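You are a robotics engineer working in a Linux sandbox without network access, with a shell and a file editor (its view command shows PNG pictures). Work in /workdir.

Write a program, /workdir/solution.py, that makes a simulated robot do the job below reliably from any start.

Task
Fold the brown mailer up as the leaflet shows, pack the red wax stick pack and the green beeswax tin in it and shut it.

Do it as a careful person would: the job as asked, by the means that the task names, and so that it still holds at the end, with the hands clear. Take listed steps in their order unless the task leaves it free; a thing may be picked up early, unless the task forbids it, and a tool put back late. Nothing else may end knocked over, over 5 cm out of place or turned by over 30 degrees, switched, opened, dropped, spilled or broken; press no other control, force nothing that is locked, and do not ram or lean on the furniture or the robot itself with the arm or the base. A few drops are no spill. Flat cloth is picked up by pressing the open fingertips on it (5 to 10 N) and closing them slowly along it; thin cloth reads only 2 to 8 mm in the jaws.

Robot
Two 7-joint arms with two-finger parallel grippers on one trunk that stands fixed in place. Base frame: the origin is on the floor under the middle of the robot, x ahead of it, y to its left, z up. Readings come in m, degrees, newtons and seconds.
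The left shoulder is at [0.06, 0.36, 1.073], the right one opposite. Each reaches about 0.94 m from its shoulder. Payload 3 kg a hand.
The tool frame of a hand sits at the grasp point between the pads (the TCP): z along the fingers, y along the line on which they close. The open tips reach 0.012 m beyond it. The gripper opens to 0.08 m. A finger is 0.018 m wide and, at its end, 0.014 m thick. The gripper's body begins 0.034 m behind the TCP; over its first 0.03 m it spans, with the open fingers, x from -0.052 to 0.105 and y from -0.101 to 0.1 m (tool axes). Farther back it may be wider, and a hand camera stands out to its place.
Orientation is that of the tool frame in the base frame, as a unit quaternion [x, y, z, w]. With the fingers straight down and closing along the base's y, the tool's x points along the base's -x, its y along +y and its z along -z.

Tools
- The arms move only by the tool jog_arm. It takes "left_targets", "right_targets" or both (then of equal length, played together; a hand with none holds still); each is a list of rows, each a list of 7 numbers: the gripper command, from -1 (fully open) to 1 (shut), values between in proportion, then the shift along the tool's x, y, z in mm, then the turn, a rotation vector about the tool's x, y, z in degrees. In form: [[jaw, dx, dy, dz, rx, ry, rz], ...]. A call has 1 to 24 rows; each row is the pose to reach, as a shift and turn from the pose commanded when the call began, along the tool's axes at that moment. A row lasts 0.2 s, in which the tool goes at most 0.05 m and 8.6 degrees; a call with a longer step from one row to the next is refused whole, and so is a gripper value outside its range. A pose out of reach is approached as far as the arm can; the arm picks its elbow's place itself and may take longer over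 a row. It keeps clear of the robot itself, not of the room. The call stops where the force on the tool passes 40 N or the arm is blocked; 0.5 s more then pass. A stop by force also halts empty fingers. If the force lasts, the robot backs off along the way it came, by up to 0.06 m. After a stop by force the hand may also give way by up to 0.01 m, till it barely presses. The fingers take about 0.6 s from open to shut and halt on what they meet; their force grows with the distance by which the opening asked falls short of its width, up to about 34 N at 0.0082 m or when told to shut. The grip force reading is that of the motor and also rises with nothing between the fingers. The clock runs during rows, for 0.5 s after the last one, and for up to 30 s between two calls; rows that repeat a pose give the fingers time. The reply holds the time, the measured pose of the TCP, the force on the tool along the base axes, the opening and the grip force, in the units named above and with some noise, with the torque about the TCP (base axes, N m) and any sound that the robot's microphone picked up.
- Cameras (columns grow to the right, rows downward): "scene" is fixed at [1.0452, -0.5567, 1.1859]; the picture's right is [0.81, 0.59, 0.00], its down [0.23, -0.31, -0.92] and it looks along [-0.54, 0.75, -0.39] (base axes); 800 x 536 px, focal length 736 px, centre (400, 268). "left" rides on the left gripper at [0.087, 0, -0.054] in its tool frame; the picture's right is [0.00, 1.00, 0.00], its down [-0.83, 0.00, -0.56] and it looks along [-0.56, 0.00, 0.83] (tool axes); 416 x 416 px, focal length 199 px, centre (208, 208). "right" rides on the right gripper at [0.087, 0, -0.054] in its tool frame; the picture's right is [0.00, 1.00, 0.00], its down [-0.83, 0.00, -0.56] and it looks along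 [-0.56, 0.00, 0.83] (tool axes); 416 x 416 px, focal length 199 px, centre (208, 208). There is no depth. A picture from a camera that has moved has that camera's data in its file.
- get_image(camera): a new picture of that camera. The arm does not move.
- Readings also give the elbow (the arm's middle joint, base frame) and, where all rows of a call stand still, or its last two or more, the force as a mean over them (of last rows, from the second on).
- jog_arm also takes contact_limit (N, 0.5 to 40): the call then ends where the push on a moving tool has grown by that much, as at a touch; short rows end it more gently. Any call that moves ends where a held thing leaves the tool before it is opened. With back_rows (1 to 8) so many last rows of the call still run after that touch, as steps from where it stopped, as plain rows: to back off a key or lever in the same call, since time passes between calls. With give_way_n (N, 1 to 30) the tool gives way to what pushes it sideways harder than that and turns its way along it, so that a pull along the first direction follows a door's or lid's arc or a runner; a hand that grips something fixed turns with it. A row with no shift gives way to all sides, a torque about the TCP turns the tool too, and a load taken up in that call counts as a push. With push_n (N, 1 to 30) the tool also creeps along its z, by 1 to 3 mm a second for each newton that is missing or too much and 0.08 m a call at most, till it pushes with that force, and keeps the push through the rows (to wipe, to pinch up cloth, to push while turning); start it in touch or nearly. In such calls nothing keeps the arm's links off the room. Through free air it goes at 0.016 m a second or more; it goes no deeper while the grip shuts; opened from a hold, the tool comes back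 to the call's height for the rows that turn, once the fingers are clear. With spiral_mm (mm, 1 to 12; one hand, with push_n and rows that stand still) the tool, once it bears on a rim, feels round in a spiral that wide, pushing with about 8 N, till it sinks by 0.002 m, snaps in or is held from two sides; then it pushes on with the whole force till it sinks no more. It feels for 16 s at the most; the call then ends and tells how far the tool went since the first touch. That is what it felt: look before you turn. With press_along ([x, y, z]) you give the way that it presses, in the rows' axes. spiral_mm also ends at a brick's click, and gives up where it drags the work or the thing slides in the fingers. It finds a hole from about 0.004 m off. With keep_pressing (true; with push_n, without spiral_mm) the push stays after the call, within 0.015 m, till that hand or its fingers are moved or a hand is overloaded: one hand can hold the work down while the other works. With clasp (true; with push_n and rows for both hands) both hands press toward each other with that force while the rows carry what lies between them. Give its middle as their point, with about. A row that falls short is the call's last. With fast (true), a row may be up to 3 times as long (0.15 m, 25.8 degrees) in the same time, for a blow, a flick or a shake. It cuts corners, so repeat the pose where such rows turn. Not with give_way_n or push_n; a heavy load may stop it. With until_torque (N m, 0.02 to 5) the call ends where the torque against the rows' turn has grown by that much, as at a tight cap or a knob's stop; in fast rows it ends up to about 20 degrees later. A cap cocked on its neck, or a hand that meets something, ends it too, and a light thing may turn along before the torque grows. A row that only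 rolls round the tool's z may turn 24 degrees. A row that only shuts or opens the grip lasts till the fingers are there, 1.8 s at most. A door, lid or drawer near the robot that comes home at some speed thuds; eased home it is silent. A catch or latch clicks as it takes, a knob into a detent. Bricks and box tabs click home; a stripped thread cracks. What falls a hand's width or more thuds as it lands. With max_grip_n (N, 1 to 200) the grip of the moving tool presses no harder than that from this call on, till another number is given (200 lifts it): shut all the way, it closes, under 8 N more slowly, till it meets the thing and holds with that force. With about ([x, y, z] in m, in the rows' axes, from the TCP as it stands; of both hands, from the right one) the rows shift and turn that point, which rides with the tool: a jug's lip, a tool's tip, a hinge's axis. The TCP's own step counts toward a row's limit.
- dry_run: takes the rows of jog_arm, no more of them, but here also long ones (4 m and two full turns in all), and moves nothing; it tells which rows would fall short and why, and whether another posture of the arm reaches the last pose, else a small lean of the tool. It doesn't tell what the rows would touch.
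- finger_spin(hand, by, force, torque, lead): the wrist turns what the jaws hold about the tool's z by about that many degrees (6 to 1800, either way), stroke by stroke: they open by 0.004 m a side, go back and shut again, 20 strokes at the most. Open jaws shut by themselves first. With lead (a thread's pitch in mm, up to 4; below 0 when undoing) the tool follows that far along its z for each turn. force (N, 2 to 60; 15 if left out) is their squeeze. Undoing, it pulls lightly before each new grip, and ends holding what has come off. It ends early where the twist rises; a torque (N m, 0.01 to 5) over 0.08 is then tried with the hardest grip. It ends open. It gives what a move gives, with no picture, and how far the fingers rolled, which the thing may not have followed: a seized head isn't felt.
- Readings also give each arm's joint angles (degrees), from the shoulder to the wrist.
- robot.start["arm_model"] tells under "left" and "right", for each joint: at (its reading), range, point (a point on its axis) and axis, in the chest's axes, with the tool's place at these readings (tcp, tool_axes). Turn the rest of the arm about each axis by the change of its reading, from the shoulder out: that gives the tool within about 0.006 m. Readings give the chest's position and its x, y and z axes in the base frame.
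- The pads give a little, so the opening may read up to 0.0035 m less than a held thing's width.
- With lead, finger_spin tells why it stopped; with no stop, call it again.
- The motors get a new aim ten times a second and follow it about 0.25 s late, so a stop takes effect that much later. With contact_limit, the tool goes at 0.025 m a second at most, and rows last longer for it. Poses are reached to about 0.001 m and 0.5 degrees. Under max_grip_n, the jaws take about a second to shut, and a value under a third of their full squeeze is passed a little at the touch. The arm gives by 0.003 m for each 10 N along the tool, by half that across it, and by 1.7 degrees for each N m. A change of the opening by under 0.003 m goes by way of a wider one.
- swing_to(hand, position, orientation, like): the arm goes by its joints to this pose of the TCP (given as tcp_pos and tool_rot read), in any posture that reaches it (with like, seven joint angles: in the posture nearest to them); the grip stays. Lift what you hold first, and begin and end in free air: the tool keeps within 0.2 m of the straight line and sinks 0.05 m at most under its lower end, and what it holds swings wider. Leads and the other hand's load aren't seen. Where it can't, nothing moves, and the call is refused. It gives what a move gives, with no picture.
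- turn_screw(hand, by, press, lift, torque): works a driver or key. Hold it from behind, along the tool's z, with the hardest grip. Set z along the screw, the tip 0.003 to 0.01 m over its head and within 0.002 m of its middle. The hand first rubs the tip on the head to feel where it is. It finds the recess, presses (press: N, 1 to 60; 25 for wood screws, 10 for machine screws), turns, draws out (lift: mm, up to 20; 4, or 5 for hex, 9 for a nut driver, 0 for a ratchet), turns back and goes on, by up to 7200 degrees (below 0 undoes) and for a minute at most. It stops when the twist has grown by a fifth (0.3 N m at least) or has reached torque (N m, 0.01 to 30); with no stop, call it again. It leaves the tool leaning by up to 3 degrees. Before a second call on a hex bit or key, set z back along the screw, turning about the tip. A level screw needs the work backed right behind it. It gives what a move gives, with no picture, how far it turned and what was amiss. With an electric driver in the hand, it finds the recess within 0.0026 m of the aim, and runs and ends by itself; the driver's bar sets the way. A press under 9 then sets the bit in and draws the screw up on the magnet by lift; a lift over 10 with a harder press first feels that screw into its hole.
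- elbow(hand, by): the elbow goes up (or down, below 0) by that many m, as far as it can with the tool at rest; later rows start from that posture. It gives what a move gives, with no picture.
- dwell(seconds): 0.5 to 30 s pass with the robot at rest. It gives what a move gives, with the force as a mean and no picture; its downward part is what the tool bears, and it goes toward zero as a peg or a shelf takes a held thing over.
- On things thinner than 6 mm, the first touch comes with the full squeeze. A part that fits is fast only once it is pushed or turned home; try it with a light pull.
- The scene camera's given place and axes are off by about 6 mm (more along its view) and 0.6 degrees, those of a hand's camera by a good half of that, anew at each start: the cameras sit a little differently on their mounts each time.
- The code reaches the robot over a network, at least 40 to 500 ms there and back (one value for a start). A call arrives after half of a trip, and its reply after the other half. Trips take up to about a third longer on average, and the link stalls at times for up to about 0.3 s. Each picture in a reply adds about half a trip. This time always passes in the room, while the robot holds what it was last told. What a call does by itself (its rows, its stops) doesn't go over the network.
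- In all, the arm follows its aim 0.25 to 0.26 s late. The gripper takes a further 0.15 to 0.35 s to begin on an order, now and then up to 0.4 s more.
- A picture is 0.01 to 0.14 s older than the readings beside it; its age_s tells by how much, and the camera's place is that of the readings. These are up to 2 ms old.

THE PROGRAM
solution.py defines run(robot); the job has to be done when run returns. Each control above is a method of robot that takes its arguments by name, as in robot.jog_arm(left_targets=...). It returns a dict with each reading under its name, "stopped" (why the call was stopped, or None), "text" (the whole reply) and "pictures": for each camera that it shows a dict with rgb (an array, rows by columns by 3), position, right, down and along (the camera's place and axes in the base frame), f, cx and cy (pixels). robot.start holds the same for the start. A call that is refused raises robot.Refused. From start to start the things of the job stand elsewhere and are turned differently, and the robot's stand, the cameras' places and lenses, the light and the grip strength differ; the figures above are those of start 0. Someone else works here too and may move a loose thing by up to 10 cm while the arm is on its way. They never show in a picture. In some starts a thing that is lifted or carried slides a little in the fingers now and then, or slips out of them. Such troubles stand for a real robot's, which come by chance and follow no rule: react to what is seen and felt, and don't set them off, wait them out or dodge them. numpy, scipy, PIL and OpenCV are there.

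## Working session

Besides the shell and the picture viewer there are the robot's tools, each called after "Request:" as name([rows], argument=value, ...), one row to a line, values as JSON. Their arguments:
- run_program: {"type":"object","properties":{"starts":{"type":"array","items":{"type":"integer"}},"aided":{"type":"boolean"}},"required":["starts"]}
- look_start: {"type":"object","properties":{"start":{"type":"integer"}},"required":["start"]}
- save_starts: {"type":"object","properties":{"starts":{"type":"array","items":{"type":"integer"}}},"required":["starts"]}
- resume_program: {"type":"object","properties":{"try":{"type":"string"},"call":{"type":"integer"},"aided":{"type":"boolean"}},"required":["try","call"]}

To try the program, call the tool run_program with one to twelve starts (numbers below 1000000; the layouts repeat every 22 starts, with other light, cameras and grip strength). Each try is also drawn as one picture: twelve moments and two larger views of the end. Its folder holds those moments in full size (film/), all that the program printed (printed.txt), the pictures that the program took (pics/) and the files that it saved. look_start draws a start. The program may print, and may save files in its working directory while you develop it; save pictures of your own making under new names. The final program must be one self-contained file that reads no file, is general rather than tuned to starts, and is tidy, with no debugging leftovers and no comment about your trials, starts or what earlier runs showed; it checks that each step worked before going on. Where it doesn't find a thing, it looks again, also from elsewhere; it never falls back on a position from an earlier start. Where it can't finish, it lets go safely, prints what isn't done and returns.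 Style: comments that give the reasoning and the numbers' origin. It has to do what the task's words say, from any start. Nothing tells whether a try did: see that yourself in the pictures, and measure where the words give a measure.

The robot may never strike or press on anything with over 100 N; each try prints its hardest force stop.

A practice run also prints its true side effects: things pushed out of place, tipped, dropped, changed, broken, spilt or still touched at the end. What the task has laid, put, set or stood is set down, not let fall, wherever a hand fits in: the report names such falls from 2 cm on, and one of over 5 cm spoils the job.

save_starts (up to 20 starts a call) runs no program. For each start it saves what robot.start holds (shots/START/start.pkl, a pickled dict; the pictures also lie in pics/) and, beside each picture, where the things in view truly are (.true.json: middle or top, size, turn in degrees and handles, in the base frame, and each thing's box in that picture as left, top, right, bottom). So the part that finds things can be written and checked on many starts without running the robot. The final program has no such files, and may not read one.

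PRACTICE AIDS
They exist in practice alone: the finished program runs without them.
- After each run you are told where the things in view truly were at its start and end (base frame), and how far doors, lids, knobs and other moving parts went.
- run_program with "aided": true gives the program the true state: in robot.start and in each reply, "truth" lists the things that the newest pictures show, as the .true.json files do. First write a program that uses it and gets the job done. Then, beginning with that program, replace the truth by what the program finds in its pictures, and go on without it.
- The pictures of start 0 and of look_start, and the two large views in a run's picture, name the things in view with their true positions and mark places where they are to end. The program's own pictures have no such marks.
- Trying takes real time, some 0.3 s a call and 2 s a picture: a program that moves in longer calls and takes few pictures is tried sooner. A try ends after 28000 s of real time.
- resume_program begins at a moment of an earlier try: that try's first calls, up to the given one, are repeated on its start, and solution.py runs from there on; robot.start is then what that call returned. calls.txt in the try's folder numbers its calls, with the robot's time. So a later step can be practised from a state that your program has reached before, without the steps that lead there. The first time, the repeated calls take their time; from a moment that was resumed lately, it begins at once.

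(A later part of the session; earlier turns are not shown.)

Request:
resume_program(try="081_start0", call=372, aided=true)

```text
start 0: the program ran to its end; ended at 983 s after 253 calls; force stops 4, the hardest at 45 N; side effects: none; picture: runs/083_start0/film.png
truly, at the start (base frame, m): brown mailer middle [0.61, -0.049, 0.741], turned -45.0 degrees; red wax stick pack middle [0.448, 0.198, 0.748], turned 38.0 degrees; brown mailer inside top [0.613, -0.046, 0.743], turned -45.0 degrees; green beeswax tin middle [0.338, 0.104, 0.749], turned 146.0 degrees; brown mailer front wall middle [0.552, -0.107, 0.741], turned to 0.0 degrees (shut 90.0, open 0.0); brown mailer left inner wall middle [0.479, 0.083, 0.741], turned to -0.0 degrees (shut 90.0, open 0.0); brown mailer right front ear middle [0.629, -0.182, 0.741], turned to -0.0 degrees (shut 90.0, open 0.0); brown mailer left wall top middle [0.502, 0.059, 0.741], turned to -0.0 degrees (shut 90.0, open 0.0); brown mailer left back ear middle [0.591, 0.084, 0.741], turned to 0.0 degrees (shut 90.0, open 0.0); brown mailer left outer wall middle [0.526, 0.035, 0.741], turned to -0.0 degrees (shut 90.0, open 0.0); brown mailer left lid wing middle [0.655, 0.136, 0.741], turned to 0.0 degrees (shut 90.0, open 0.0); brown mailer left front ear middle [0.477, -0.03, 0.741], turned to -0.0 degrees (shut 90.0, open 0.0); brown mailer right outer wall middle [0.694, -0.133, 0.741], turned to -0.0 degrees (shut 90.0, open 0.0); brown mailer right wall top middle [0.718, -0.157, 0.741], turned to -0.0 degrees (shut 90.0, open 0.0); brown mailer right inner wall middle [0.741, -0.181, 0.741], turned to -0.0 degrees (shut 90.0, open 0.0); mailer leaflet middle [0.804, 0.27, 0.887], turned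 -43.0 degrees
truly, at the end (base frame, m): brown mailer middle [0.544, 0.103, 0.741], turned -67.0 degrees; red wax stick pack middle [0.505, 0.259, 0.748], turned 37.0 degrees; brown mailer inside top [0.548, 0.105, 0.743], turned -67.0 degrees; green beeswax tin middle [0.62, 0.247, 0.749], turned 139.0 degrees; brown mailer right lid wing middle [0.628, 0.031, 0.852], turned to -0.6 degrees (shut 90.0, open 0.0); brown mailer tuck flap middle [0.587, 0.122, 0.929], turned to 0.9 degrees (shut 90.0, open 0.0); brown mailer right inner wall middle [0.583, 0.011, 0.809], turned to 78.6 degrees (shut 90.0, open 0.0); brown mailer left lid wing middle [0.551, 0.214, 0.852], turned to 0.2 degrees (shut 90.0, open 0.0); brown mailer right wall top middle [0.593, -0.013, 0.793], turned to 24.3 degrees (shut 90.0, open 0.0); brown mailer lid middle [0.589, 0.123, 0.852], turned to 0.2 degrees (shut 90.0, open 0.0); brown mailer left wall top middle [0.511, 0.182, 0.802], turned to 92.0 degrees (shut 90.0, open 0.0); brown mailer right front ear middle [0.551, 0.014, 0.77], turned to 90.4 degrees (shut 90.0, open 0.0); brown mailer right outer wall middle [0.586, 0.005, 0.766], turned to 51.8 degrees (shut 90.0, open 0.0); brown mailer right back ear middle [0.603, 0.036, 0.77], turned to 88.7 degrees (shut 90.0, open 0.0); brown mailer left outer wall middle [0.51, 0.185, 0.772], turned to 89.6 degrees (shut 90.0, open 0.0); brown mailer left inner wall middle [0.513, 0.179, 0.773], turned to 87.3 degrees (shut 90.0, open 0.0)
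truly, parts that move: brown mailer front wall turns from 90 (shut) to 0 (open) degrees: 0 at the start, 0 to 150.2 on the way, 91.3 at the end; brown mailer left inner wall turns from 90 (shut) to 0 (open) degrees: -0 at the start, -0 to 137.5 on the way, 87.3 at the end; brown mailer right front ear turns from 90 (shut) to 0 (open) degrees: -0 at the start, -34.5 to 161.1 on the way, 90.4 at the end; brown mailer left wall top turns from 90 (shut) to 0 (open) degrees: -0 at the start, -0.9 to 93 on the way, 92 at the end; brown mailer left back ear turns from 90 (shut) to 0 (open) degrees: 0 at the start, -27.8 to 156.3 on the way, 89.4 at the end; brown mailer left outer wall turns from 90 (shut) to 0 (open) degrees: -0 at the start, -0.1 to 90.5 on the way, 89.6 at the end; brown mailer left lid wing turns from 90 (shut) to 0 (open) degrees: 0 at the start, 0 to 0.4 on the way, 0.2 at the end; brown mailer left front ear turns from 90 (shut) to 0 (open) degrees: -0 at the start, -34.5 to 161.8 on the way, 89.5 at the end
Trouble: injected
Trouble: a hand met something
Trouble: a hand met something
Trouble: stopped in row 3 (right hand): the force on the tool changed by as much as was asked; the commanded pose now lies on the row's line, as far along as the tool got
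Trouble: stopped in row 3 (right hand): the force on the tool changed by as much as was asked; the commanded pose now lies on the row's line, as far along as the tool got
Trouble: stopped in row 3 (right hand): the force on the tool changed by as much as was asked; the commanded pose now lies on the row's line, as far along as the tool got
Stopped: the right side wall would not fold. Not done: folding the right side wall, folding the right wing, folding the left wing, folding the lid, packing the wax stick pack, packing the beeswax tin
```

```bash
cd /workdir; ls; ls runs | tail -5; wc -l src/*.py; cat runs/083_start0/log.txt | cut -c1-260 | head -150
```

```text
__pycache__
dev
pics
runs
shots
solution.py
src
start0
081_start21
081_start4
081_start7
082_start0
083_start0
   151 src/a_geometry.py
   102 src/b_shapes.py
   333 src/c_sight.py
   471 src/d_robot.py
   628 src/e_steps.py
   170 src/f_places.py
   157 src/g_track.py
   468 src/h_job.py
  2480 total
  <1> see brown q0.98,309 err(-1.4,0.0,0.6) B87/0 rfe91/0
[6] == drag_by_side m22 ['left', -1] [600. -40. -64.] real 10
  routes [('left', 59, 140, 70), ('right', 38, 0, 0)]
  <2> see brown q0.95,460 err(-1.1,0.2,0.5)
[16] 663s dragged l(-99,-20,38|-0,0,-0) F=88 B=87 lfe=90 lbe=89 low=90 lwt=91 liw=90 rfe=90 rbe=88 box(-14,-5,-1)
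  <3> see brown q0.94,474 err(-0.5,0.4,0.2)
[21] CHECKPOINT 11
[21] == roll_side m30 ['right', 1, True] [590. -29. -65.] real 48
  routes [('left', 37, 70, 0), ('right', 85, 0, 0)]
  <4> see brown q0.95,359 err(-0.3,0.2,0.3)
[41] 698s squeeze 6.0 l(-129,-21,61|-9,-2,25) r(251,-23,1.1|11,-0,0) lwt=92 liw=88 box(2,0,-0)
[43] 702s toggled l(-129,-21,61|-9,-2,26) r(234,-22,44|9,-4,7) rwt=11 riw=35 box(2,0,-0)
[47] 713s 3/4 l(-129,-21,61|-7,-1,24) r(121,-22,71|-0,-1,1) row=66 rwt=9 riw=65 box(2,1,-0)
[48] 715s level l(-129,-21,61|-8,-0,24) r(73,-21,53|1,-1,2) rbe=90 row=90 rwt=12 riw=87 box(3,1,-0)
[50] 720s down l(-180,-22,102|-0,-0,-1) r(69,-23,33|0,1,1) row=87 rwt=9 riw=126 box(-2,1,-0)
[54] 727s pinch l(-180,-22,102|0,-0,0) r(70,-22,26|3,-0,7) row=90 rwt=48 box(-13,2,-0)
[56] 733s bear l(-180,-22,102|0,0,0) r(68,-22,21|3,0,8) rwt=57 riw=112 box(-15,2,-0)
TROUBLE injected
  [57] STOP stopped in row 1 (right hand): the held thing left the tool; the commanded pose is now the measured one
  <5> see brown q0.96,413 moved err(-0.0,-0.4,0.6) row52/52 rwt31/33 riw86/78
[68] 747s after l(-179,-22,150|-0,0,0) r(68,-18,150|-0,0,-1) rfe=88 rbe=88 row=52 rwt=33 riw=78 box(-18,4,-0)
NOT DONE the right side wall
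[68] == roll_side m30 ['right', 1, True] [586. -12. -64.] real 184
  routes [('right', 51, 70, 0), ('left', 45, 0, 0)]
  <6> see brown q0.96,351 err(-0.3,-0.4,0.6)
[81] 776s level l(-130,-21,61|-4,-2,23) r(72,-22,53|2,0,1) rbe=89 row=90 box(1,0,-1)
[83] 778s (39, 25) l(-182,-22,102|-1,0,-1) r(71,-21,52|2,-4,9) rbe=98 row=65 riw=85 box(-19,1,-1)
{'F': 88.2, 'B': 87.1, 'rfe': 89.7, 'rbe': 98.2, 'rlw': 0.2, 'row': 65.4, 'rwt': 33.2, 'riw': 85.3}
[87] 780s (37, 20) l(-182,-23,102|-1,-0,-0) r(71,-21,53|2,-8,22) rbe=104 row=67 rwt=28 riw=90 box(-19,1,-1)
{'F': 88.2, 'B': 87.1, 'rfe': 89.7, 'rbe': 104.1, 'rlw': 0.2, 'row': 67.2, 'rwt': 28.0, 'riw': 90.4}
[91] 782s (35.5, 14) l(-182,-22,102|0,-1,0) r(68,-21,54|-3,-6,28) rbe=115 row=71 rwt=25 riw=93 box(-19,1,-1)
{'F': 88.2, 'B': 87.1, 'rfe': 89.7, 'rbe': 114.8, 'rlw': 0.2, 'row': 71.3, 'rwt': 24.9, 'riw': 93.4}
  [95] STOP stopped in row 3 (right hand): limit at 43 N 
  [97] STOP stopped in row 1 (right hand): limit at 45 N 
[97] 788s (34, 8) l(-183,-22,102|0,1,0) r(65,-18,54|1,-1,5) B=91 rbe=102 row=69 rwt=27 riw=92 box(-20,2,0)
{'F': 88.2, 'B': 91.3, 'rfe': 89.7, 'rbe': 101.8, 'rlw': 0.2, 'row': 68.8, 'rwt': 27.1, 'riw': 91.5}
TROUBLE a hand met something
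  <7> see brown q0.88,387 moved err(0.1,0.2,0.0) row51/52 rwt28/24 riw84/79
[109] 797s after l(-181,-20,150|0,1,-1) r(72,-18,149|-0,-0,-0) rfe=90 rbe=89 row=52 rwt=24 riw=79 box(-26,3,0)
NOT DONE the right side wall
[109] == roll_side m30 ['right', 1, True] [577.  13. -64.] real 276
  routes [('left', 35, 0, 0), ('right', 60, 70, 0)]
  <8> see brown q0.95,331 err(-0.1,-0.1,-0.0)
[122] 828s level l(-130,-22,61|-3,-1,20) r(73,-22,53|1,-1,0) row=88 box(1,1,0)
[124] 831s (39, 25) l(-183,-22,103|-0,0,0) r(72,-21,52|1,-4,9) row=67 rwt=28 riw=90 box(-16,1,-1)
{'F': 88.2, 'B': 91.2, 'rfe': 90.8, 'rbe': 88.7, 'rlw': -0.7, 'row': 67.1, 'rwt': 28.1, 'riw': 90.5}
[128] 832s (37, 20) l(-183,-22,103|0,-1,0) r(71,-21,52|3,-4,19) rfe=100 row=69 rwt=23 riw=95 box(-17,2,-1)
{'F': 88.6, 'B': 91.2, 'rfe': 100.2, 'rbe': 88.7, 'rlw': -0.7, 'row': 69.0, 'rwt': 23.2, 'riw': 95.3}
[132] 834s (35.5, 14) l(-183,-22,103|-0,0,0) r(70,-21,54|2,-9,28) rfe=108 row=71 rwt=20 riw=99 box(-17,2,-1)
{'F': 89.1, 'B': 91.2, 'rfe': 108.2, 'rbe': 88.7, 'rlw': -0.7, 'row': 70.7, 'rwt': 20.0, 'riw': 98.6}
  [136] STOP stopped in row 3 (right hand): limit at 40 N 
  [138] STOP stopped in row 1 (right hand): limit at 42 N 
[138] 840s (34, 8) l(-183,-22,103|0,-0,0) r(66,-18,55|-0,1,4) F=91 rfe=106 row=74 rwt=23 riw=97 box(-17,3,0)
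{'F': 91.3, 'B': 91.2, 'rfe': 105.6, 'rbe': 88.7, 'rlw': -0.7, 'row': 73.6, 'rwt': 22.8, 'riw': 96.6}
TROUBLE a hand met something
  <9> see brown q0.95,407 moved err(-0.6,0.1,-0.3) row52/52 rwt24/25 riw80/79
[150] 848s after l(-182,-23,150|-0,0,-0) r(70,-18,148|0,-0,-0) rfe=90 row=52 rwt=25 riw=79 box(-26,3,0)
NOT DONE the right side wall
[150] == roll_side m30 ['right', 1, True] [568.  39. -64.] real 370
  routes [('left', 31, 0, 0), ('right', 55, 70, 0)]
  <10> see brown q0.96,329 err(-0.6,-0.2,-0.1)
[163] 875s level l(-130,-22,61|-5,-2,23) r(72,-22,53|1,-0,-0) row=89 box(1,0,0)
[165] 878s (39, 25) l(-182,-22,103|-0,-0,-0) r(72,-22,52|2,-2,9) row=66 rwt=28 riw=90 box(-17,1,-1)
{'F': 91.2, 'B': 91.2, 'rfe': 90.3, 'rbe': 88.8, 'rlw': -0.7, 'row': 65.5, 'rwt': 28.5, 'riw': 90.2}
  [169] STOP stopped in row 3 (right hand): the force on the tool changed by as much as was asked; the commanded pose now l
[169] 880s (37, 20) l(-182,-22,103|-0,0,-0) r(72,-21,54|-0,-0,5) rwt=24 riw=94 box(-18,1,-1)
{'F': 91.2, 'B': 91.2, 'rfe': 90.9, 'rbe': 89.3, 'rlw': -0.7, 'row': 65.4, 'rwt': 24.1, 'riw': 94.5}
TROUBLE stopped in row 3 (right hand): the force on the tool changed by as much as was asked; the commanded pose now lies on the row's line, as far along as the tool got
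  <11> see brown q0.95,407 moved err(-1.3,0.1,-0.1) row51/52 rwt24/25 riw80/79
[181] 888s after l(-182,-21,151|-1,0,-0) r(82,-21,148|0,1,1) row=52 riw=79 box(-22,1,-1)
NOT DONE the right side wall
[181] == roll_side m29 ['right', 1, True] [559.  60. -65.] real 469
  routes [('left', 38, 0, 0), ('right', 43, 0, 0)]
  <12> see brown q0.96,340 err(-1.0,-0.1,0.1)
[193] 918s level l(-130,-22,61|-4,-1,24) r(72,-22,53|0,1,0) row=89 rwt=26 box(1,0,-0)
[195] 920s (39, 25) l(-183,-22,103|0,1,-1) r(72,-22,52|2,-3,6) row=68 rwt=29 riw=90 box(-15,2,-1)
{'F': 91.2, 'B': 91.2, 'rfe': 90.0, 'rbe': 88.7, 'rlw': -0.7, 'row': 67.6, 'rwt': 28.8, 'riw': 89.9}
  [199] STOP stopped in row 3 (right hand): the force on the tool changed by as much as was asked; the commanded pose now l
[199] 923s (37, 20) l(-182,-22,103|0,0,1) r(72,-21,53|0,-2,5) rwt=24 riw=94 box(-16,2,-1)
{'F': 91.2, 'B': 91.2, 'rfe': 90.5, 'rbe': 89.2, 'rlw': -0.7, 'row': 67.6, 'rwt': 24.2, 'riw': 94.4}
TROUBLE stopped in row 3 (right hand): the force on the tool changed by as much as was asked; the commanded pose now lies on the row's line, as far along as the tool got
  <13> see brown q0.71,321 err(4.2,-0.1,0.2) row56/52 rwt24/25 riw104/79 BIG
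[211] 931s after l(-182,-22,151|-0,0,0) r(81,-20,149|1,1,-0) row=52 riw=79 box(-21,3,-1)
NOT DONE the right side wall
[211] == roll_side m26 ['right', 1, True] [554.  76. -66.] real 573
  routes [('left', 37, 0, 0), ('right', 39, 0, 0)]
  <14> see brown q0.88,311 err(-0.8,-0.3,0.0) riw104/79
[222] 955s level l(-130,-21,61|-1,-1,19) r(73,-22,53|1,0,1) row=88 rwt=26 box(1,0,-0)
[224] 957s (39, 25) l(-182,-22,105|0,-0,-0) r(72,-21,52|2,-3,10) row=66 rwt=28 riw=90 box(-17,2,-1)
{'F': 91.2, 'B': 91.1, 'rfe': 90.0, 'rbe': 88.8, 'rlw': -0.6, 'row': 65.5, 'rwt': 28.3, 'riw': 90.4}
[228] 959s (37, 20) l(-182,-23,105|1,-1,-0) r(71,-21,54|5,-8,23) rfe=92 rbe=90 rwt=23 riw=96 box(-18,2,-1)
{'F': 91.2, 'B': 91.1, 'rfe': 91.8, 'rbe': 90.4, 'rlw': -0.6, 'row': 66.5, 'rwt': 23.0, 'riw': 95.6}
  [232] STOP stopped in row 3 (right hand): the force on the tool changed by as much as was asked; the commanded pose now l
[232] 961s (35.5, 14) l(-183,-22,105|0,0,1) r(71,-20,56|0,0,3) rfe=93 box(-19,3,-1)
{'F': 91.3, 'B': 91.2, 'rfe': 93.4, 'rbe': 91.1, 'rlw': -0.6, 'row': 66.4, 'rwt': 23.0, 'riw': 95.5}
TROUBLE stopped in row 3 (right hand): the force on the tool changed by as much as was asked; the commanded pose now lies on the row's line, as far along as the tool got
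  <15> see brown q0.85,379 moved err(-1.1,0.4,-0.1) row52/52 rwt23/24 riw103/79
[244] 969s after l(-182,-22,152|0,-0,0) r(79,-21,149|-0,-0,-1) rfe=90 rbe=89 row=52 riw=79 box(-23,2,-1)
NOT DONE the right side wall
GAVE UP Stop('the right side wall would not fold')
[253] 982s END l(-181,-23,198|0,1,-0) r(84,-21,191|0,-1,1)  box(-23,2,-1)
real 675 cpu 55
```

```bash
cd /workdir; cat solution.py; cat dev/main.py; cat dev/S
```

```text
import sys, os
os.environ['OMP_NUM_THREADS']=os.environ['OPENBLAS_NUM_THREADS']='1'
sys.path.insert(0,'/workdir/dev')
sys.path.insert(0,"/workdir/src"); import e_steps
from main import *
real=e_steps.latch; count=[0]
def latch(g,B,h,m):
    count[0]+=1
    if count[0]>1: return real(g,B,h,m)
    g.move({h: g.cmd[h]}, opening=30, hold=4, max_grip_n=200)
    g.move({h: astride(B, m, 29, 0)}, opening=20, step=2, hold=4)
    g.move({h: astride(B, m, 25, 0)}, step=2)
    g.move({h: g.cmd[h]}, opening=8.8, hold=5); g.st('pinch')
    g.move({h: astride(B, m, 19, 0)}, step=2, hold=2); g.dwell(4); g.st('bear')
    raise Amiss('injected')
e_steps.latch=latch
move=DRig.move
def fine(g,paths,**k):
    if count[0] and k.get('turn')==3 and 'right' in paths:
        for p in (39,25),(37,20),(35.5,14),(34,8),(33,0):
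            try: move(g,{'right':astride(g.B,1,*p)},step=2,turn=2,contact_limit=15)
            finally:
                g.st(str(p)); log({SHORT[k]:v for k,v in true_state(g.things,'brown').items() if k in SHORT and SHORT[k][0] in 'rFB'}); g.view('right'); g.view('scene'); g.view('left')
    else: move(g,paths,**k)
DRig.move=fine
def run(robot): main(robot,resume='/workdir/runs/081_start0/cp11.pkl',last=12,strict=False)
import sys,os,pickle,builtins,time,traceback; sys.path.insert(0,'/workdir/src')
import g_track,h_job
from h_job import *
np.set_printoptions(precision=1,suppress=True,linewidth=200)
_log=open('log.txt','w',buffering=1)
def log(*a): builtins.print(*a,file=_log)
NAMES={'front':'front wall','back':'back wall','lid':'lid','tuck':'tuck flap'}
for m,n in((-1,'left'),(1,'right')):
    NAMES.update({('ear',m,-1):n+' front ear',('ear',m,1):n+' back ear',('wing',m):n+' lid wing',('outer',m):n+' outer wall',('top',m):n+' wall top',('inner',m):n+' inner wall'})
SHORT={k:{'front':'F','back':'B','lid':'lid','tuck':'T'}.get(k) or ''.join(w[0] for w in n.split()) for k,n in NAMES.items()}
TN={'brown':'brown mailer','red':'red wax stick pack','green':'green beeswax tin'}
def true_state(things,colour):
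    t=things.get(TN[colour])
    if not t: return {}
    M=on_table(*A(t['centre'][:2])*1000,t['yaw'])
    if colour!='brown': return dict(x=M[0,3],y=M[1,3],yaw=t['yaw'],z=t['centre'][2]*1000-TABLE-t['size'][2]*500,tilt=t['tilt'])
    M=M@T((0,-51.5*(1-cd(t['tilt']))-1.5*sd(t['tilt']),0))
    s=dict(x=M[0,3],y=M[1,3],yaw=t['yaw'],tilt=t['tilt'])
    s.update({k:things['brown mailer '+n]['now'] for k,n in NAMES.items() if 'brown mailer '+n in things})
    if 'back' in s: s['back']-=s['tilt']
    return s
class DRig(Rig):
    def __init__(s,robot):
        s.n=0; s.things={}; s.B=np.eye(4); s.recs=[]; s.pics={}; s.t0=time.time(); s.strict=False; s.first=0; s.stop_at=99
        model=robot.start if 'arm_model' in robot.start else pickle.load(open('/workdir/dev/model.pkl','rb'))
        for k in ('arm_model','chest position','chest axes'): robot.start.setdefault(k,model[k])
        s.know(robot.start); super().__init__(robot); s.open={h:s.width(h) for h in HANDS}
    def note(s,*a): log(*a)
    def know(s,rep):
        for t in rep.get('truth') or []: s.things[t['name']]=dict(t,t=rep.get('t'))
    def take(s,rep):
        s.n+=1; s.know(rep)
        for c in rep.get('pictures') or {}: s.pics[c]=s.n
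        heard=[l for l in rep['text'].split('\n') if 'heard' in l]
        if heard: log(f'  [{s.n}]',*heard)
        if rep.get('stopped'): log(f'  [{s.n}] STOP',rep['stopped'].replace('the force on the tool passed its limit','limit').replace('(the readings are from after the stop); the commanded pose is now the measured one','')[:110])
        return super().take(rep)
    def begin(s,step,M,margin,way):
        s.B=M; s.step=step.__name__; log(f'[{s.n}] == {step.__name__} m{margin:.0f}',[a for a in way if isinstance(a,(str,int,tuple))],A([*M[:2,3],yaw_of(M)]).round(),f'real {time.time()-s.t0:.0f}')
    def st(s,tag='',*_):
        o=[f"{h[0]}({','.join(f'{v:.1f}' if abs(v)<9.9 else f'{v:.0f}' for v in (inv(s.B)@s.pose(h))[:3,3])}|{','.join(f'{v:.0f}' for v in s.B[:3,:3].T@s.force(h)+0.0)})" for h in HANDS if max(gap(s.pose(h),REST[h]))>9]
        t=true_state(s.things,'brown'); a=''
        if t:
            fresh=lambda k: s.things.get('brown mailer '+NAMES[k],{}).get('t')==s.last['t']
            D=inv(s.B)@on_table(t['x'],t['y'],t['yaw']); a=' '.join(f"{SHORT[k]}={t[k]:.0f}" for k in NAMES if k in t and abs(t[k]-s.__dict__.setdefault('shown',{}).get(k,0))>1.4 and not s.shown.__setitem__(k,t[k]))
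            a+=f" box({D[0,3]:.0f},{D[1,3]:.0f},{yaw_of(D):.0f})"+(f" t{t['tilt']}" if t['tilt'] else '')
        log(f"[{s.n}] {s.last['t']:.0f}s {tag}",*o,a)
    def record(s,tag,**more):
        s.recs.append(dict(tag=tag,n=s.n,step=getattr(s,'step',''),pics=dict(s.pics),balls={h:s.balls(h) for h in HANDS},hands={h:s.pose(h) for h in HANDS},things=pickle.loads(pickle.dumps(s.things)),t=s.last['t'],belief={t.colour:dict(t.state) for t in(s.box,*s.goods)},latched=s.box.latched,errors={k:c.error.copy() for k,c in s.cameras.items()},table=s.table,fixed=s.fixed,held=s.held and s.held.colour,grasp=s.grasp,tracks=[],**more))
        pickle.dump(s.recs,open('recs.pkl','wb'))
    def tracked(s,t,found,expect,sure):
        s.recs[-1]['tracks'].append((t.colour,found,expect,sure,dict(t.state),s.quality)); tr=copy.copy(t); tr.state=true_state(s.things,t.colour); e=''; big=False
        if tr.state:
            D=inv(tr.pose)@t.pose; big=np.hypot(*D[:2,3])>4 and found
            e=f"err({D[0,3]:.1f},{D[1,3]:.1f},{wrap(yaw_of(D),180)*(t.colour!='green'):.1f})"
            if t is s.box: e+=''.join(f" {SHORT.get(k,k)}{t[k]:.0f}/{tr[k]:.0f}" for k in [*NAMES,'tilt'] if abs(t[k]-tr[k])>(4 if k in('front','back','tilt') else 12) or k in expect)
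        else: e=f"at({t['x']:.0f},{t['y']:.0f},{t['yaw']:.0f})"+''.join(f" {SHORT.get(k,k)}{t[k]:.0f}" for k in expect)
        if big or not sure: log(f"  <{len(s.recs)-1}> see {t.colour} {'' if found else 'LOST '}q{s.quality[0]:.2f},{s.quality[1]}{' moved'*s.quality[2]} {e}{' BIG'*int(big)}")
    def ends_before(s,fold):
        n=14+1-sum(len(st.folds) for st in s.stages)
        s.checkpoint(n); return n>=s.stop_at
    faults=[]
    def fault(s,p):
        if p in s.faults: s.faults.remove(p); raise Amiss('injected')
    def failed(s,e): log('GAVE UP',repr(e)[:300] if isinstance(e,(Stop,Amiss)) else traceback.format_exc())
    def checkpoint(s,n):
        log(f'[{s.n}] CHECKPOINT {n}')
        pickle.dump(dict(n=n,table=s.table,fixed=s.fixed,leaflet=s.leaflet,states=[t.state for t in(s.box,*s.goods)],cams=s.cameras,stages=s.stages,to_pack=[t.colour for t in s.to_pack],cmd=s.cmd,open=s.open,latched=s.box.latched),open(f'cp{n}.pkl','wb'))
    def restore(s,path):
        c=pickle.load(open(path,'rb')); s.table,s.fixed,s.leaflet,s.cameras=c['table'],c['fixed'],c['leaflet'],c['cams']; s.open=c['open']; s.box.latched=c['latched']
        for t,x in zip((s.box,*s.goods),c['states']): t.state=x
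        s.stages=c['stages']; s.to_pack=[t for t in s.goods if t.colour in c['to_pack']]
        return c['n']
    def not_done(s,fold):
        log('NOT DONE',fold.name)
        if s.strict: raise Stop('not done')
def main(robot,resume=None,last=99,strict=False,faults=[]):
    g=DRig(robot); g.faults=list(faults); g.strict=strict; g.stop_at=last; h_job.Rig=lambda r:g; survey=h_job.survey
    def begin(g):
        if resume: g.first=g.restore(resume); balance(g,glance(g)); h_job.observe(g,g.box)
        else: g.pics=dict.fromkeys(g.cameras,0); g.record('start'); survey(g)
    def slid_(g,views):
        d=slid(g,views); t=true_state(g.things,g.held.colour); log(f'   slid {d:.1f}',A(g.quality),t and apply(inv(in_hand(g).pose),(t['x'],t['y'],TABLE+t['z']))); return d
    h_job.survey=begin; h_job.slid=slid_; h_job.run(robot); glance(g); g.st('END')
    log(f'real {time.time()-g.t0:.0f} cpu {time.process_time():.0f}')
#!/bin/bash
cat > /workdir/solution.py <<EOF
import sys, os
os.environ['OMP_NUM_THREADS']=os.environ['OPENBLAS_NUM_THREADS']='1'
sys.path.insert(0,'/workdir/dev')
import main
def run(robot):
    main.main(robot, $1)
EOF
```

```bash
cd /workdir; cat src/a_geometry.py src/b_shapes.py
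```

```text
"""Folds the brown mailer, packs the wax sticks and the beeswax in it and shuts it.

Lengths are in mm, angles in degrees, forces in N. A hand's pose is that of the middle of its
fingertips' end. The mailer's frame B lies on the table under the middle of its base, with X to the
right and Y toward the lid; m = -1 stands for its left side and m = +1 for its right.

The card springs back by about 40 % of a bend, so every crease is bent well past the angle at which
it is to rest. The blank slides at under 1 N, so one hand holds it down while the other folds.
"""
import contextlib
import copy
import functools
import itertools
import re

import cv2
import numpy as np
from scipy.linalg import block_diag
from scipy.ndimage import map_coordinates
from scipy.spatial.transform import Rotation

A = np.array
HANDS = ('left', 'right')
TABLE = 740.0  # height of the table top in the base frame
CARD = 3.0     # thickness of the card; its creases turn about its middle


class Stop(Exception):
    """The job can't go on."""


class Amiss(Exception):
    """A step didn't go as planned; after a look it may be tried again."""


# ---------------------------------------------------------------------------------------------
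# Geometry
# ---------------------------------------------------------------------------------------------

def sd(a):
    return np.sin(np.radians(a))


def cd(a):
    return np.cos(np.radians(a))


def wrap(a, period=360):
    return (a + period / 2) % period - period / 2


def other(hand):
    return HANDS[hand == 'left']


def unit(v):
    return v / np.sqrt((v * v).sum(-1, keepdims=True))


def cross(a, b):
    return a[..., [1, 2, 0]] * b[..., [2, 0, 1]] - a[..., [2, 0, 1]] * b[..., [1, 2, 0]]


def T(p=(0, 0, 0), R=None):
    M = np.eye(4)
    M[:3, 3] = p
    if R is not None:
        M[:3, :3] = R
    return M


def rot_x(a):
    return A([[1, 0, 0], [0, cd(a), -sd(a)], [0, sd(a), cd(a)]])


def rot_z(a):
    return A([[cd(a), -sd(a), 0], [sd(a), cd(a), 0], [0, 0, 1]])


def axes(z, x):
    """The rotation with this z axis whose x axis is nearest to x."""
    z = unit(A(z, float))
    x = unit(A(x, float) - z * (z @ x))
    return np.column_stack([x, cross(z, x), z])


def inv(M):
    return T(-M[:3, :3].T @ M[:3, 3], M[:3, :3].T)


def apply(M, points):
    return np.asarray(points) @ M[:3, :3].T + M[:3, 3]


def on_table(x, y, yaw):
    return T((x, y, TABLE), rot_z(yaw))


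def yaw_of(M):
    return np.degrees(np.arctan2(M[1, 0], M[0, 0]))


def up(M, z):
    return T((0, 0, z)) @ M


def lerp(a, b, t):
    turn = Rotation.from_matrix(a[:3, :3].T @ b[:3, :3]).as_rotvec()
    return T(a[:3, 3] * (1 - t) + b[:3, 3] * t, a[:3, :3] @ Rotation.from_rotvec(t * turn).as_matrix())


def gap(a, b):
    """Distance and angle between two poses."""
    cos = np.clip((np.sum(a[:3, :3] * b[:3, :3]) - 1) / 2, -1, 1)
    return np.linalg.norm(a[:3, 3] - b[:3, 3]), np.degrees(np.arccos(cos))


def grid(xs, ys, z=0.0):
    X, Y = np.meshgrid(xs, ys, indexing='ij')
    return np.stack([X, Y, np.full(X.shape, float(z))], -1)


def clearance(a, b):
    """Least gap between two sets of spheres (rows x, y, z, radius)."""
    p, q = a[..., :3], b[..., :3].swapaxes(-1, -2)
    squares = (p * p).sum(-1, keepdims=True) + (q * q).sum(-2, keepdims=True) - 2 * p @ q
    return (np.sqrt(np.abs(squares)) - a[..., 3:] - b[..., None, :, 3]).min()


def block_gap(blocks, balls):
    """Least gap between spheres and blocks; a block is a frame and its half sizes."""
    if not blocks:
        return np.inf
    F, half = map(A, zip(*blocks))
    balls = balls.reshape(-1, 4)
    p = np.abs((balls[:, :3] - F[:, None, :3, 3]) @ F[:, :3, :3]) - half[:, None]
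    return (np.linalg.norm(np.maximum(p, 0), axis=-1) + np.minimum(p.max(-1), 0) - balls[:, 3]).min()


def crossed(blocks, start, rays):
    """For each block, which of the segments from start pass through it."""
    if not blocks:
        return np.zeros((0, len(rays)), bool)
    F, half = map(A, zip(*blocks))
    start, rays = (start - F[:, None, :3, 3]) @ F[:, :3, :3], rays @ F[:, :3, :3] + 1e-9
    a, b = (-half[:, None] - start) / rays, (half[:, None] - start) / rays
    return np.maximum(np.minimum(a, b).max(-1), 0) < np.minimum(np.maximum(a, b).min(-1), 1)


def carried(M, balls):
    return np.concatenate([apply(M, balls[..., :3]), balls[..., 3:]], -1)
from a_geometry import *  #DEV


# ---------------------------------------------------------------------------------------------
# Shapes of the things, as measured in pictures of them
# ---------------------------------------------------------------------------------------------

def rectangle(half_width, length, far_half_width=None):
    far = far_half_width or half_width
    return [(-half_width, 0), (half_width, 0), (far, length), (-far, length)]


TABLE_HALF = A([305, 285])
LEAFLET_SLOPE = 73
EAR = [(3.5, 0), (59, 0), (59, 22), (43.5, 47), (3.5, 47)]  # (along its crease, out from it)
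WING = [(3, 0), (93, 0), (78, 38), (63, 51), (53, 51), (32, 43), (10, 28)]
TUCK = [(-71.5, 0), (71.5, 0), (71.5, 32), (65, 47.5), (49.5, 54), (-49.5, 54), (-65, 47.5), (-71.5, 32)]


class Thing:
    """A thing made of convex slabs, placed by the numbers in `state` (missing ones are 0)."""

    def __init__(self, name, x=0.0, y=0.0, yaw=0.0):
        self.name = name
        self.state = dict(x=x, y=y, yaw=yaw)
        self.ground = T((0, 0, TABLE))  # the frame in which x, y and yaw count
        self.missed = False  # whether the last look before a step failed to show it

    def __getitem__(self, key):
        return self.state.get(key, 0.0)

    @property
    def pose(self):
        return self.ground @ T((self['x'], self['y'], 0), rot_z(self['yaw']))

    @property
    def shape(self):
        return {k: a for k, a in self.state.items() if k not in ('x', 'y', 'yaw')}

    def put_at(self, M):
        self.state.update(x=M[0, 3], y=M[1, 3], yaw=yaw_of(M))

    def blocks(self):
        """A block (frame, half sizes) round each slab."""
        out = []
        for F, outline, thickness in self.slabs().values():
            lo, hi = np.min(outline, 0), np.max(outline, 0)
            out.append((F @ T((*(lo + hi) / 2, 0)), A([*(hi - lo) / 2, thickness / 2])))
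        return out


class Mailer(Thing):
    colour = 'brown'
    latched = ()  # the creases that a latched side wall holds square

    def latch(self, m):
        creases = ('outer', m), ('top', m), ('inner', m), ('ear', m, -1), ('ear', m, 1)
        self.latched += creases
        self.state.update(dict.fromkeys(creases, 90))

    def slabs(self):
        """Each panel's frame lies on its crease, y across the panel and z toward its inner face."""
        out = {}

        def panel(name, parent, at, direction, outline):
            F = parent @ T((*at, 0), rot_z(direction) @ rot_x(self[name]))
            out[name] = F, outline, CARD
            return F

        # `tilt` raises the base about the back crease, as when the blank rests on its back wall.
        base = self.pose @ T((0, 51.5, CARD / 2), rot_x(-self['tilt'])) @ T((0, -51.5, 0))
        out['base'] = base @ T((0, -51.5, 0)), rectangle(88.3, 103), CARD
        front = panel('front', base, (0, -51.5), 180, rectangle(85, 60))
        back = panel('back', base @ T((0, 51.5, 0), rot_x(self['tilt'])), (0, 0), 0, rectangle(85, 60.8))
        lid = panel('lid', back, (0, 60.8), 0, rectangle(77, 99.7))
        panel('tuck', lid, (0, 99.7), 0, TUCK)
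        for m in (-1, 1):
            for end, wall in ((-1, front), (1, back)):
                s = m * end
                panel(('ear', m, end), wall, (85 * s, 0), -90 * s, [(-s * a, b) for a, b in EAR])
            panel(('wing', m), lid, (77 * m, 0), -90 * m, [(-m * a, b) for a, b in WING])
            outer = panel(('outer', m), base, (88.3 * m, 0), -90 * m, rectangle(53, 61.1))
            top = panel(('top', m), outer, (0, 61.1), 0, rectangle(50, 6.7))
            panel(('inner', m), top, (0, 6.7), 0, rectangle(48, 58, 45.5))
        return out


class Good(Thing):
    """A flat item; `z` is the height of its underside over the table."""

    def __init__(self, name, colour, outline, height, width):
        super().__init__(name)
        self.colour, self.outline, self.height, self.width = colour, outline, height, width

    def slabs(self):
        return {'body': (self.pose @ T((0, 0, self['z'] + self.height / 2)), self.outline, self.height)}


def make_goods():
    circle = [(26.5 * cd(a), 26.5 * sd(a)) for a in range(0, 360, 20)]
    return (Good('the wax stick pack', 'red', [(-45, -22), (45, -22), (45, 22), (-45, 22)], 17, 44),
            Good('the beeswax tin', 'green', circle, 18, 54))
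```

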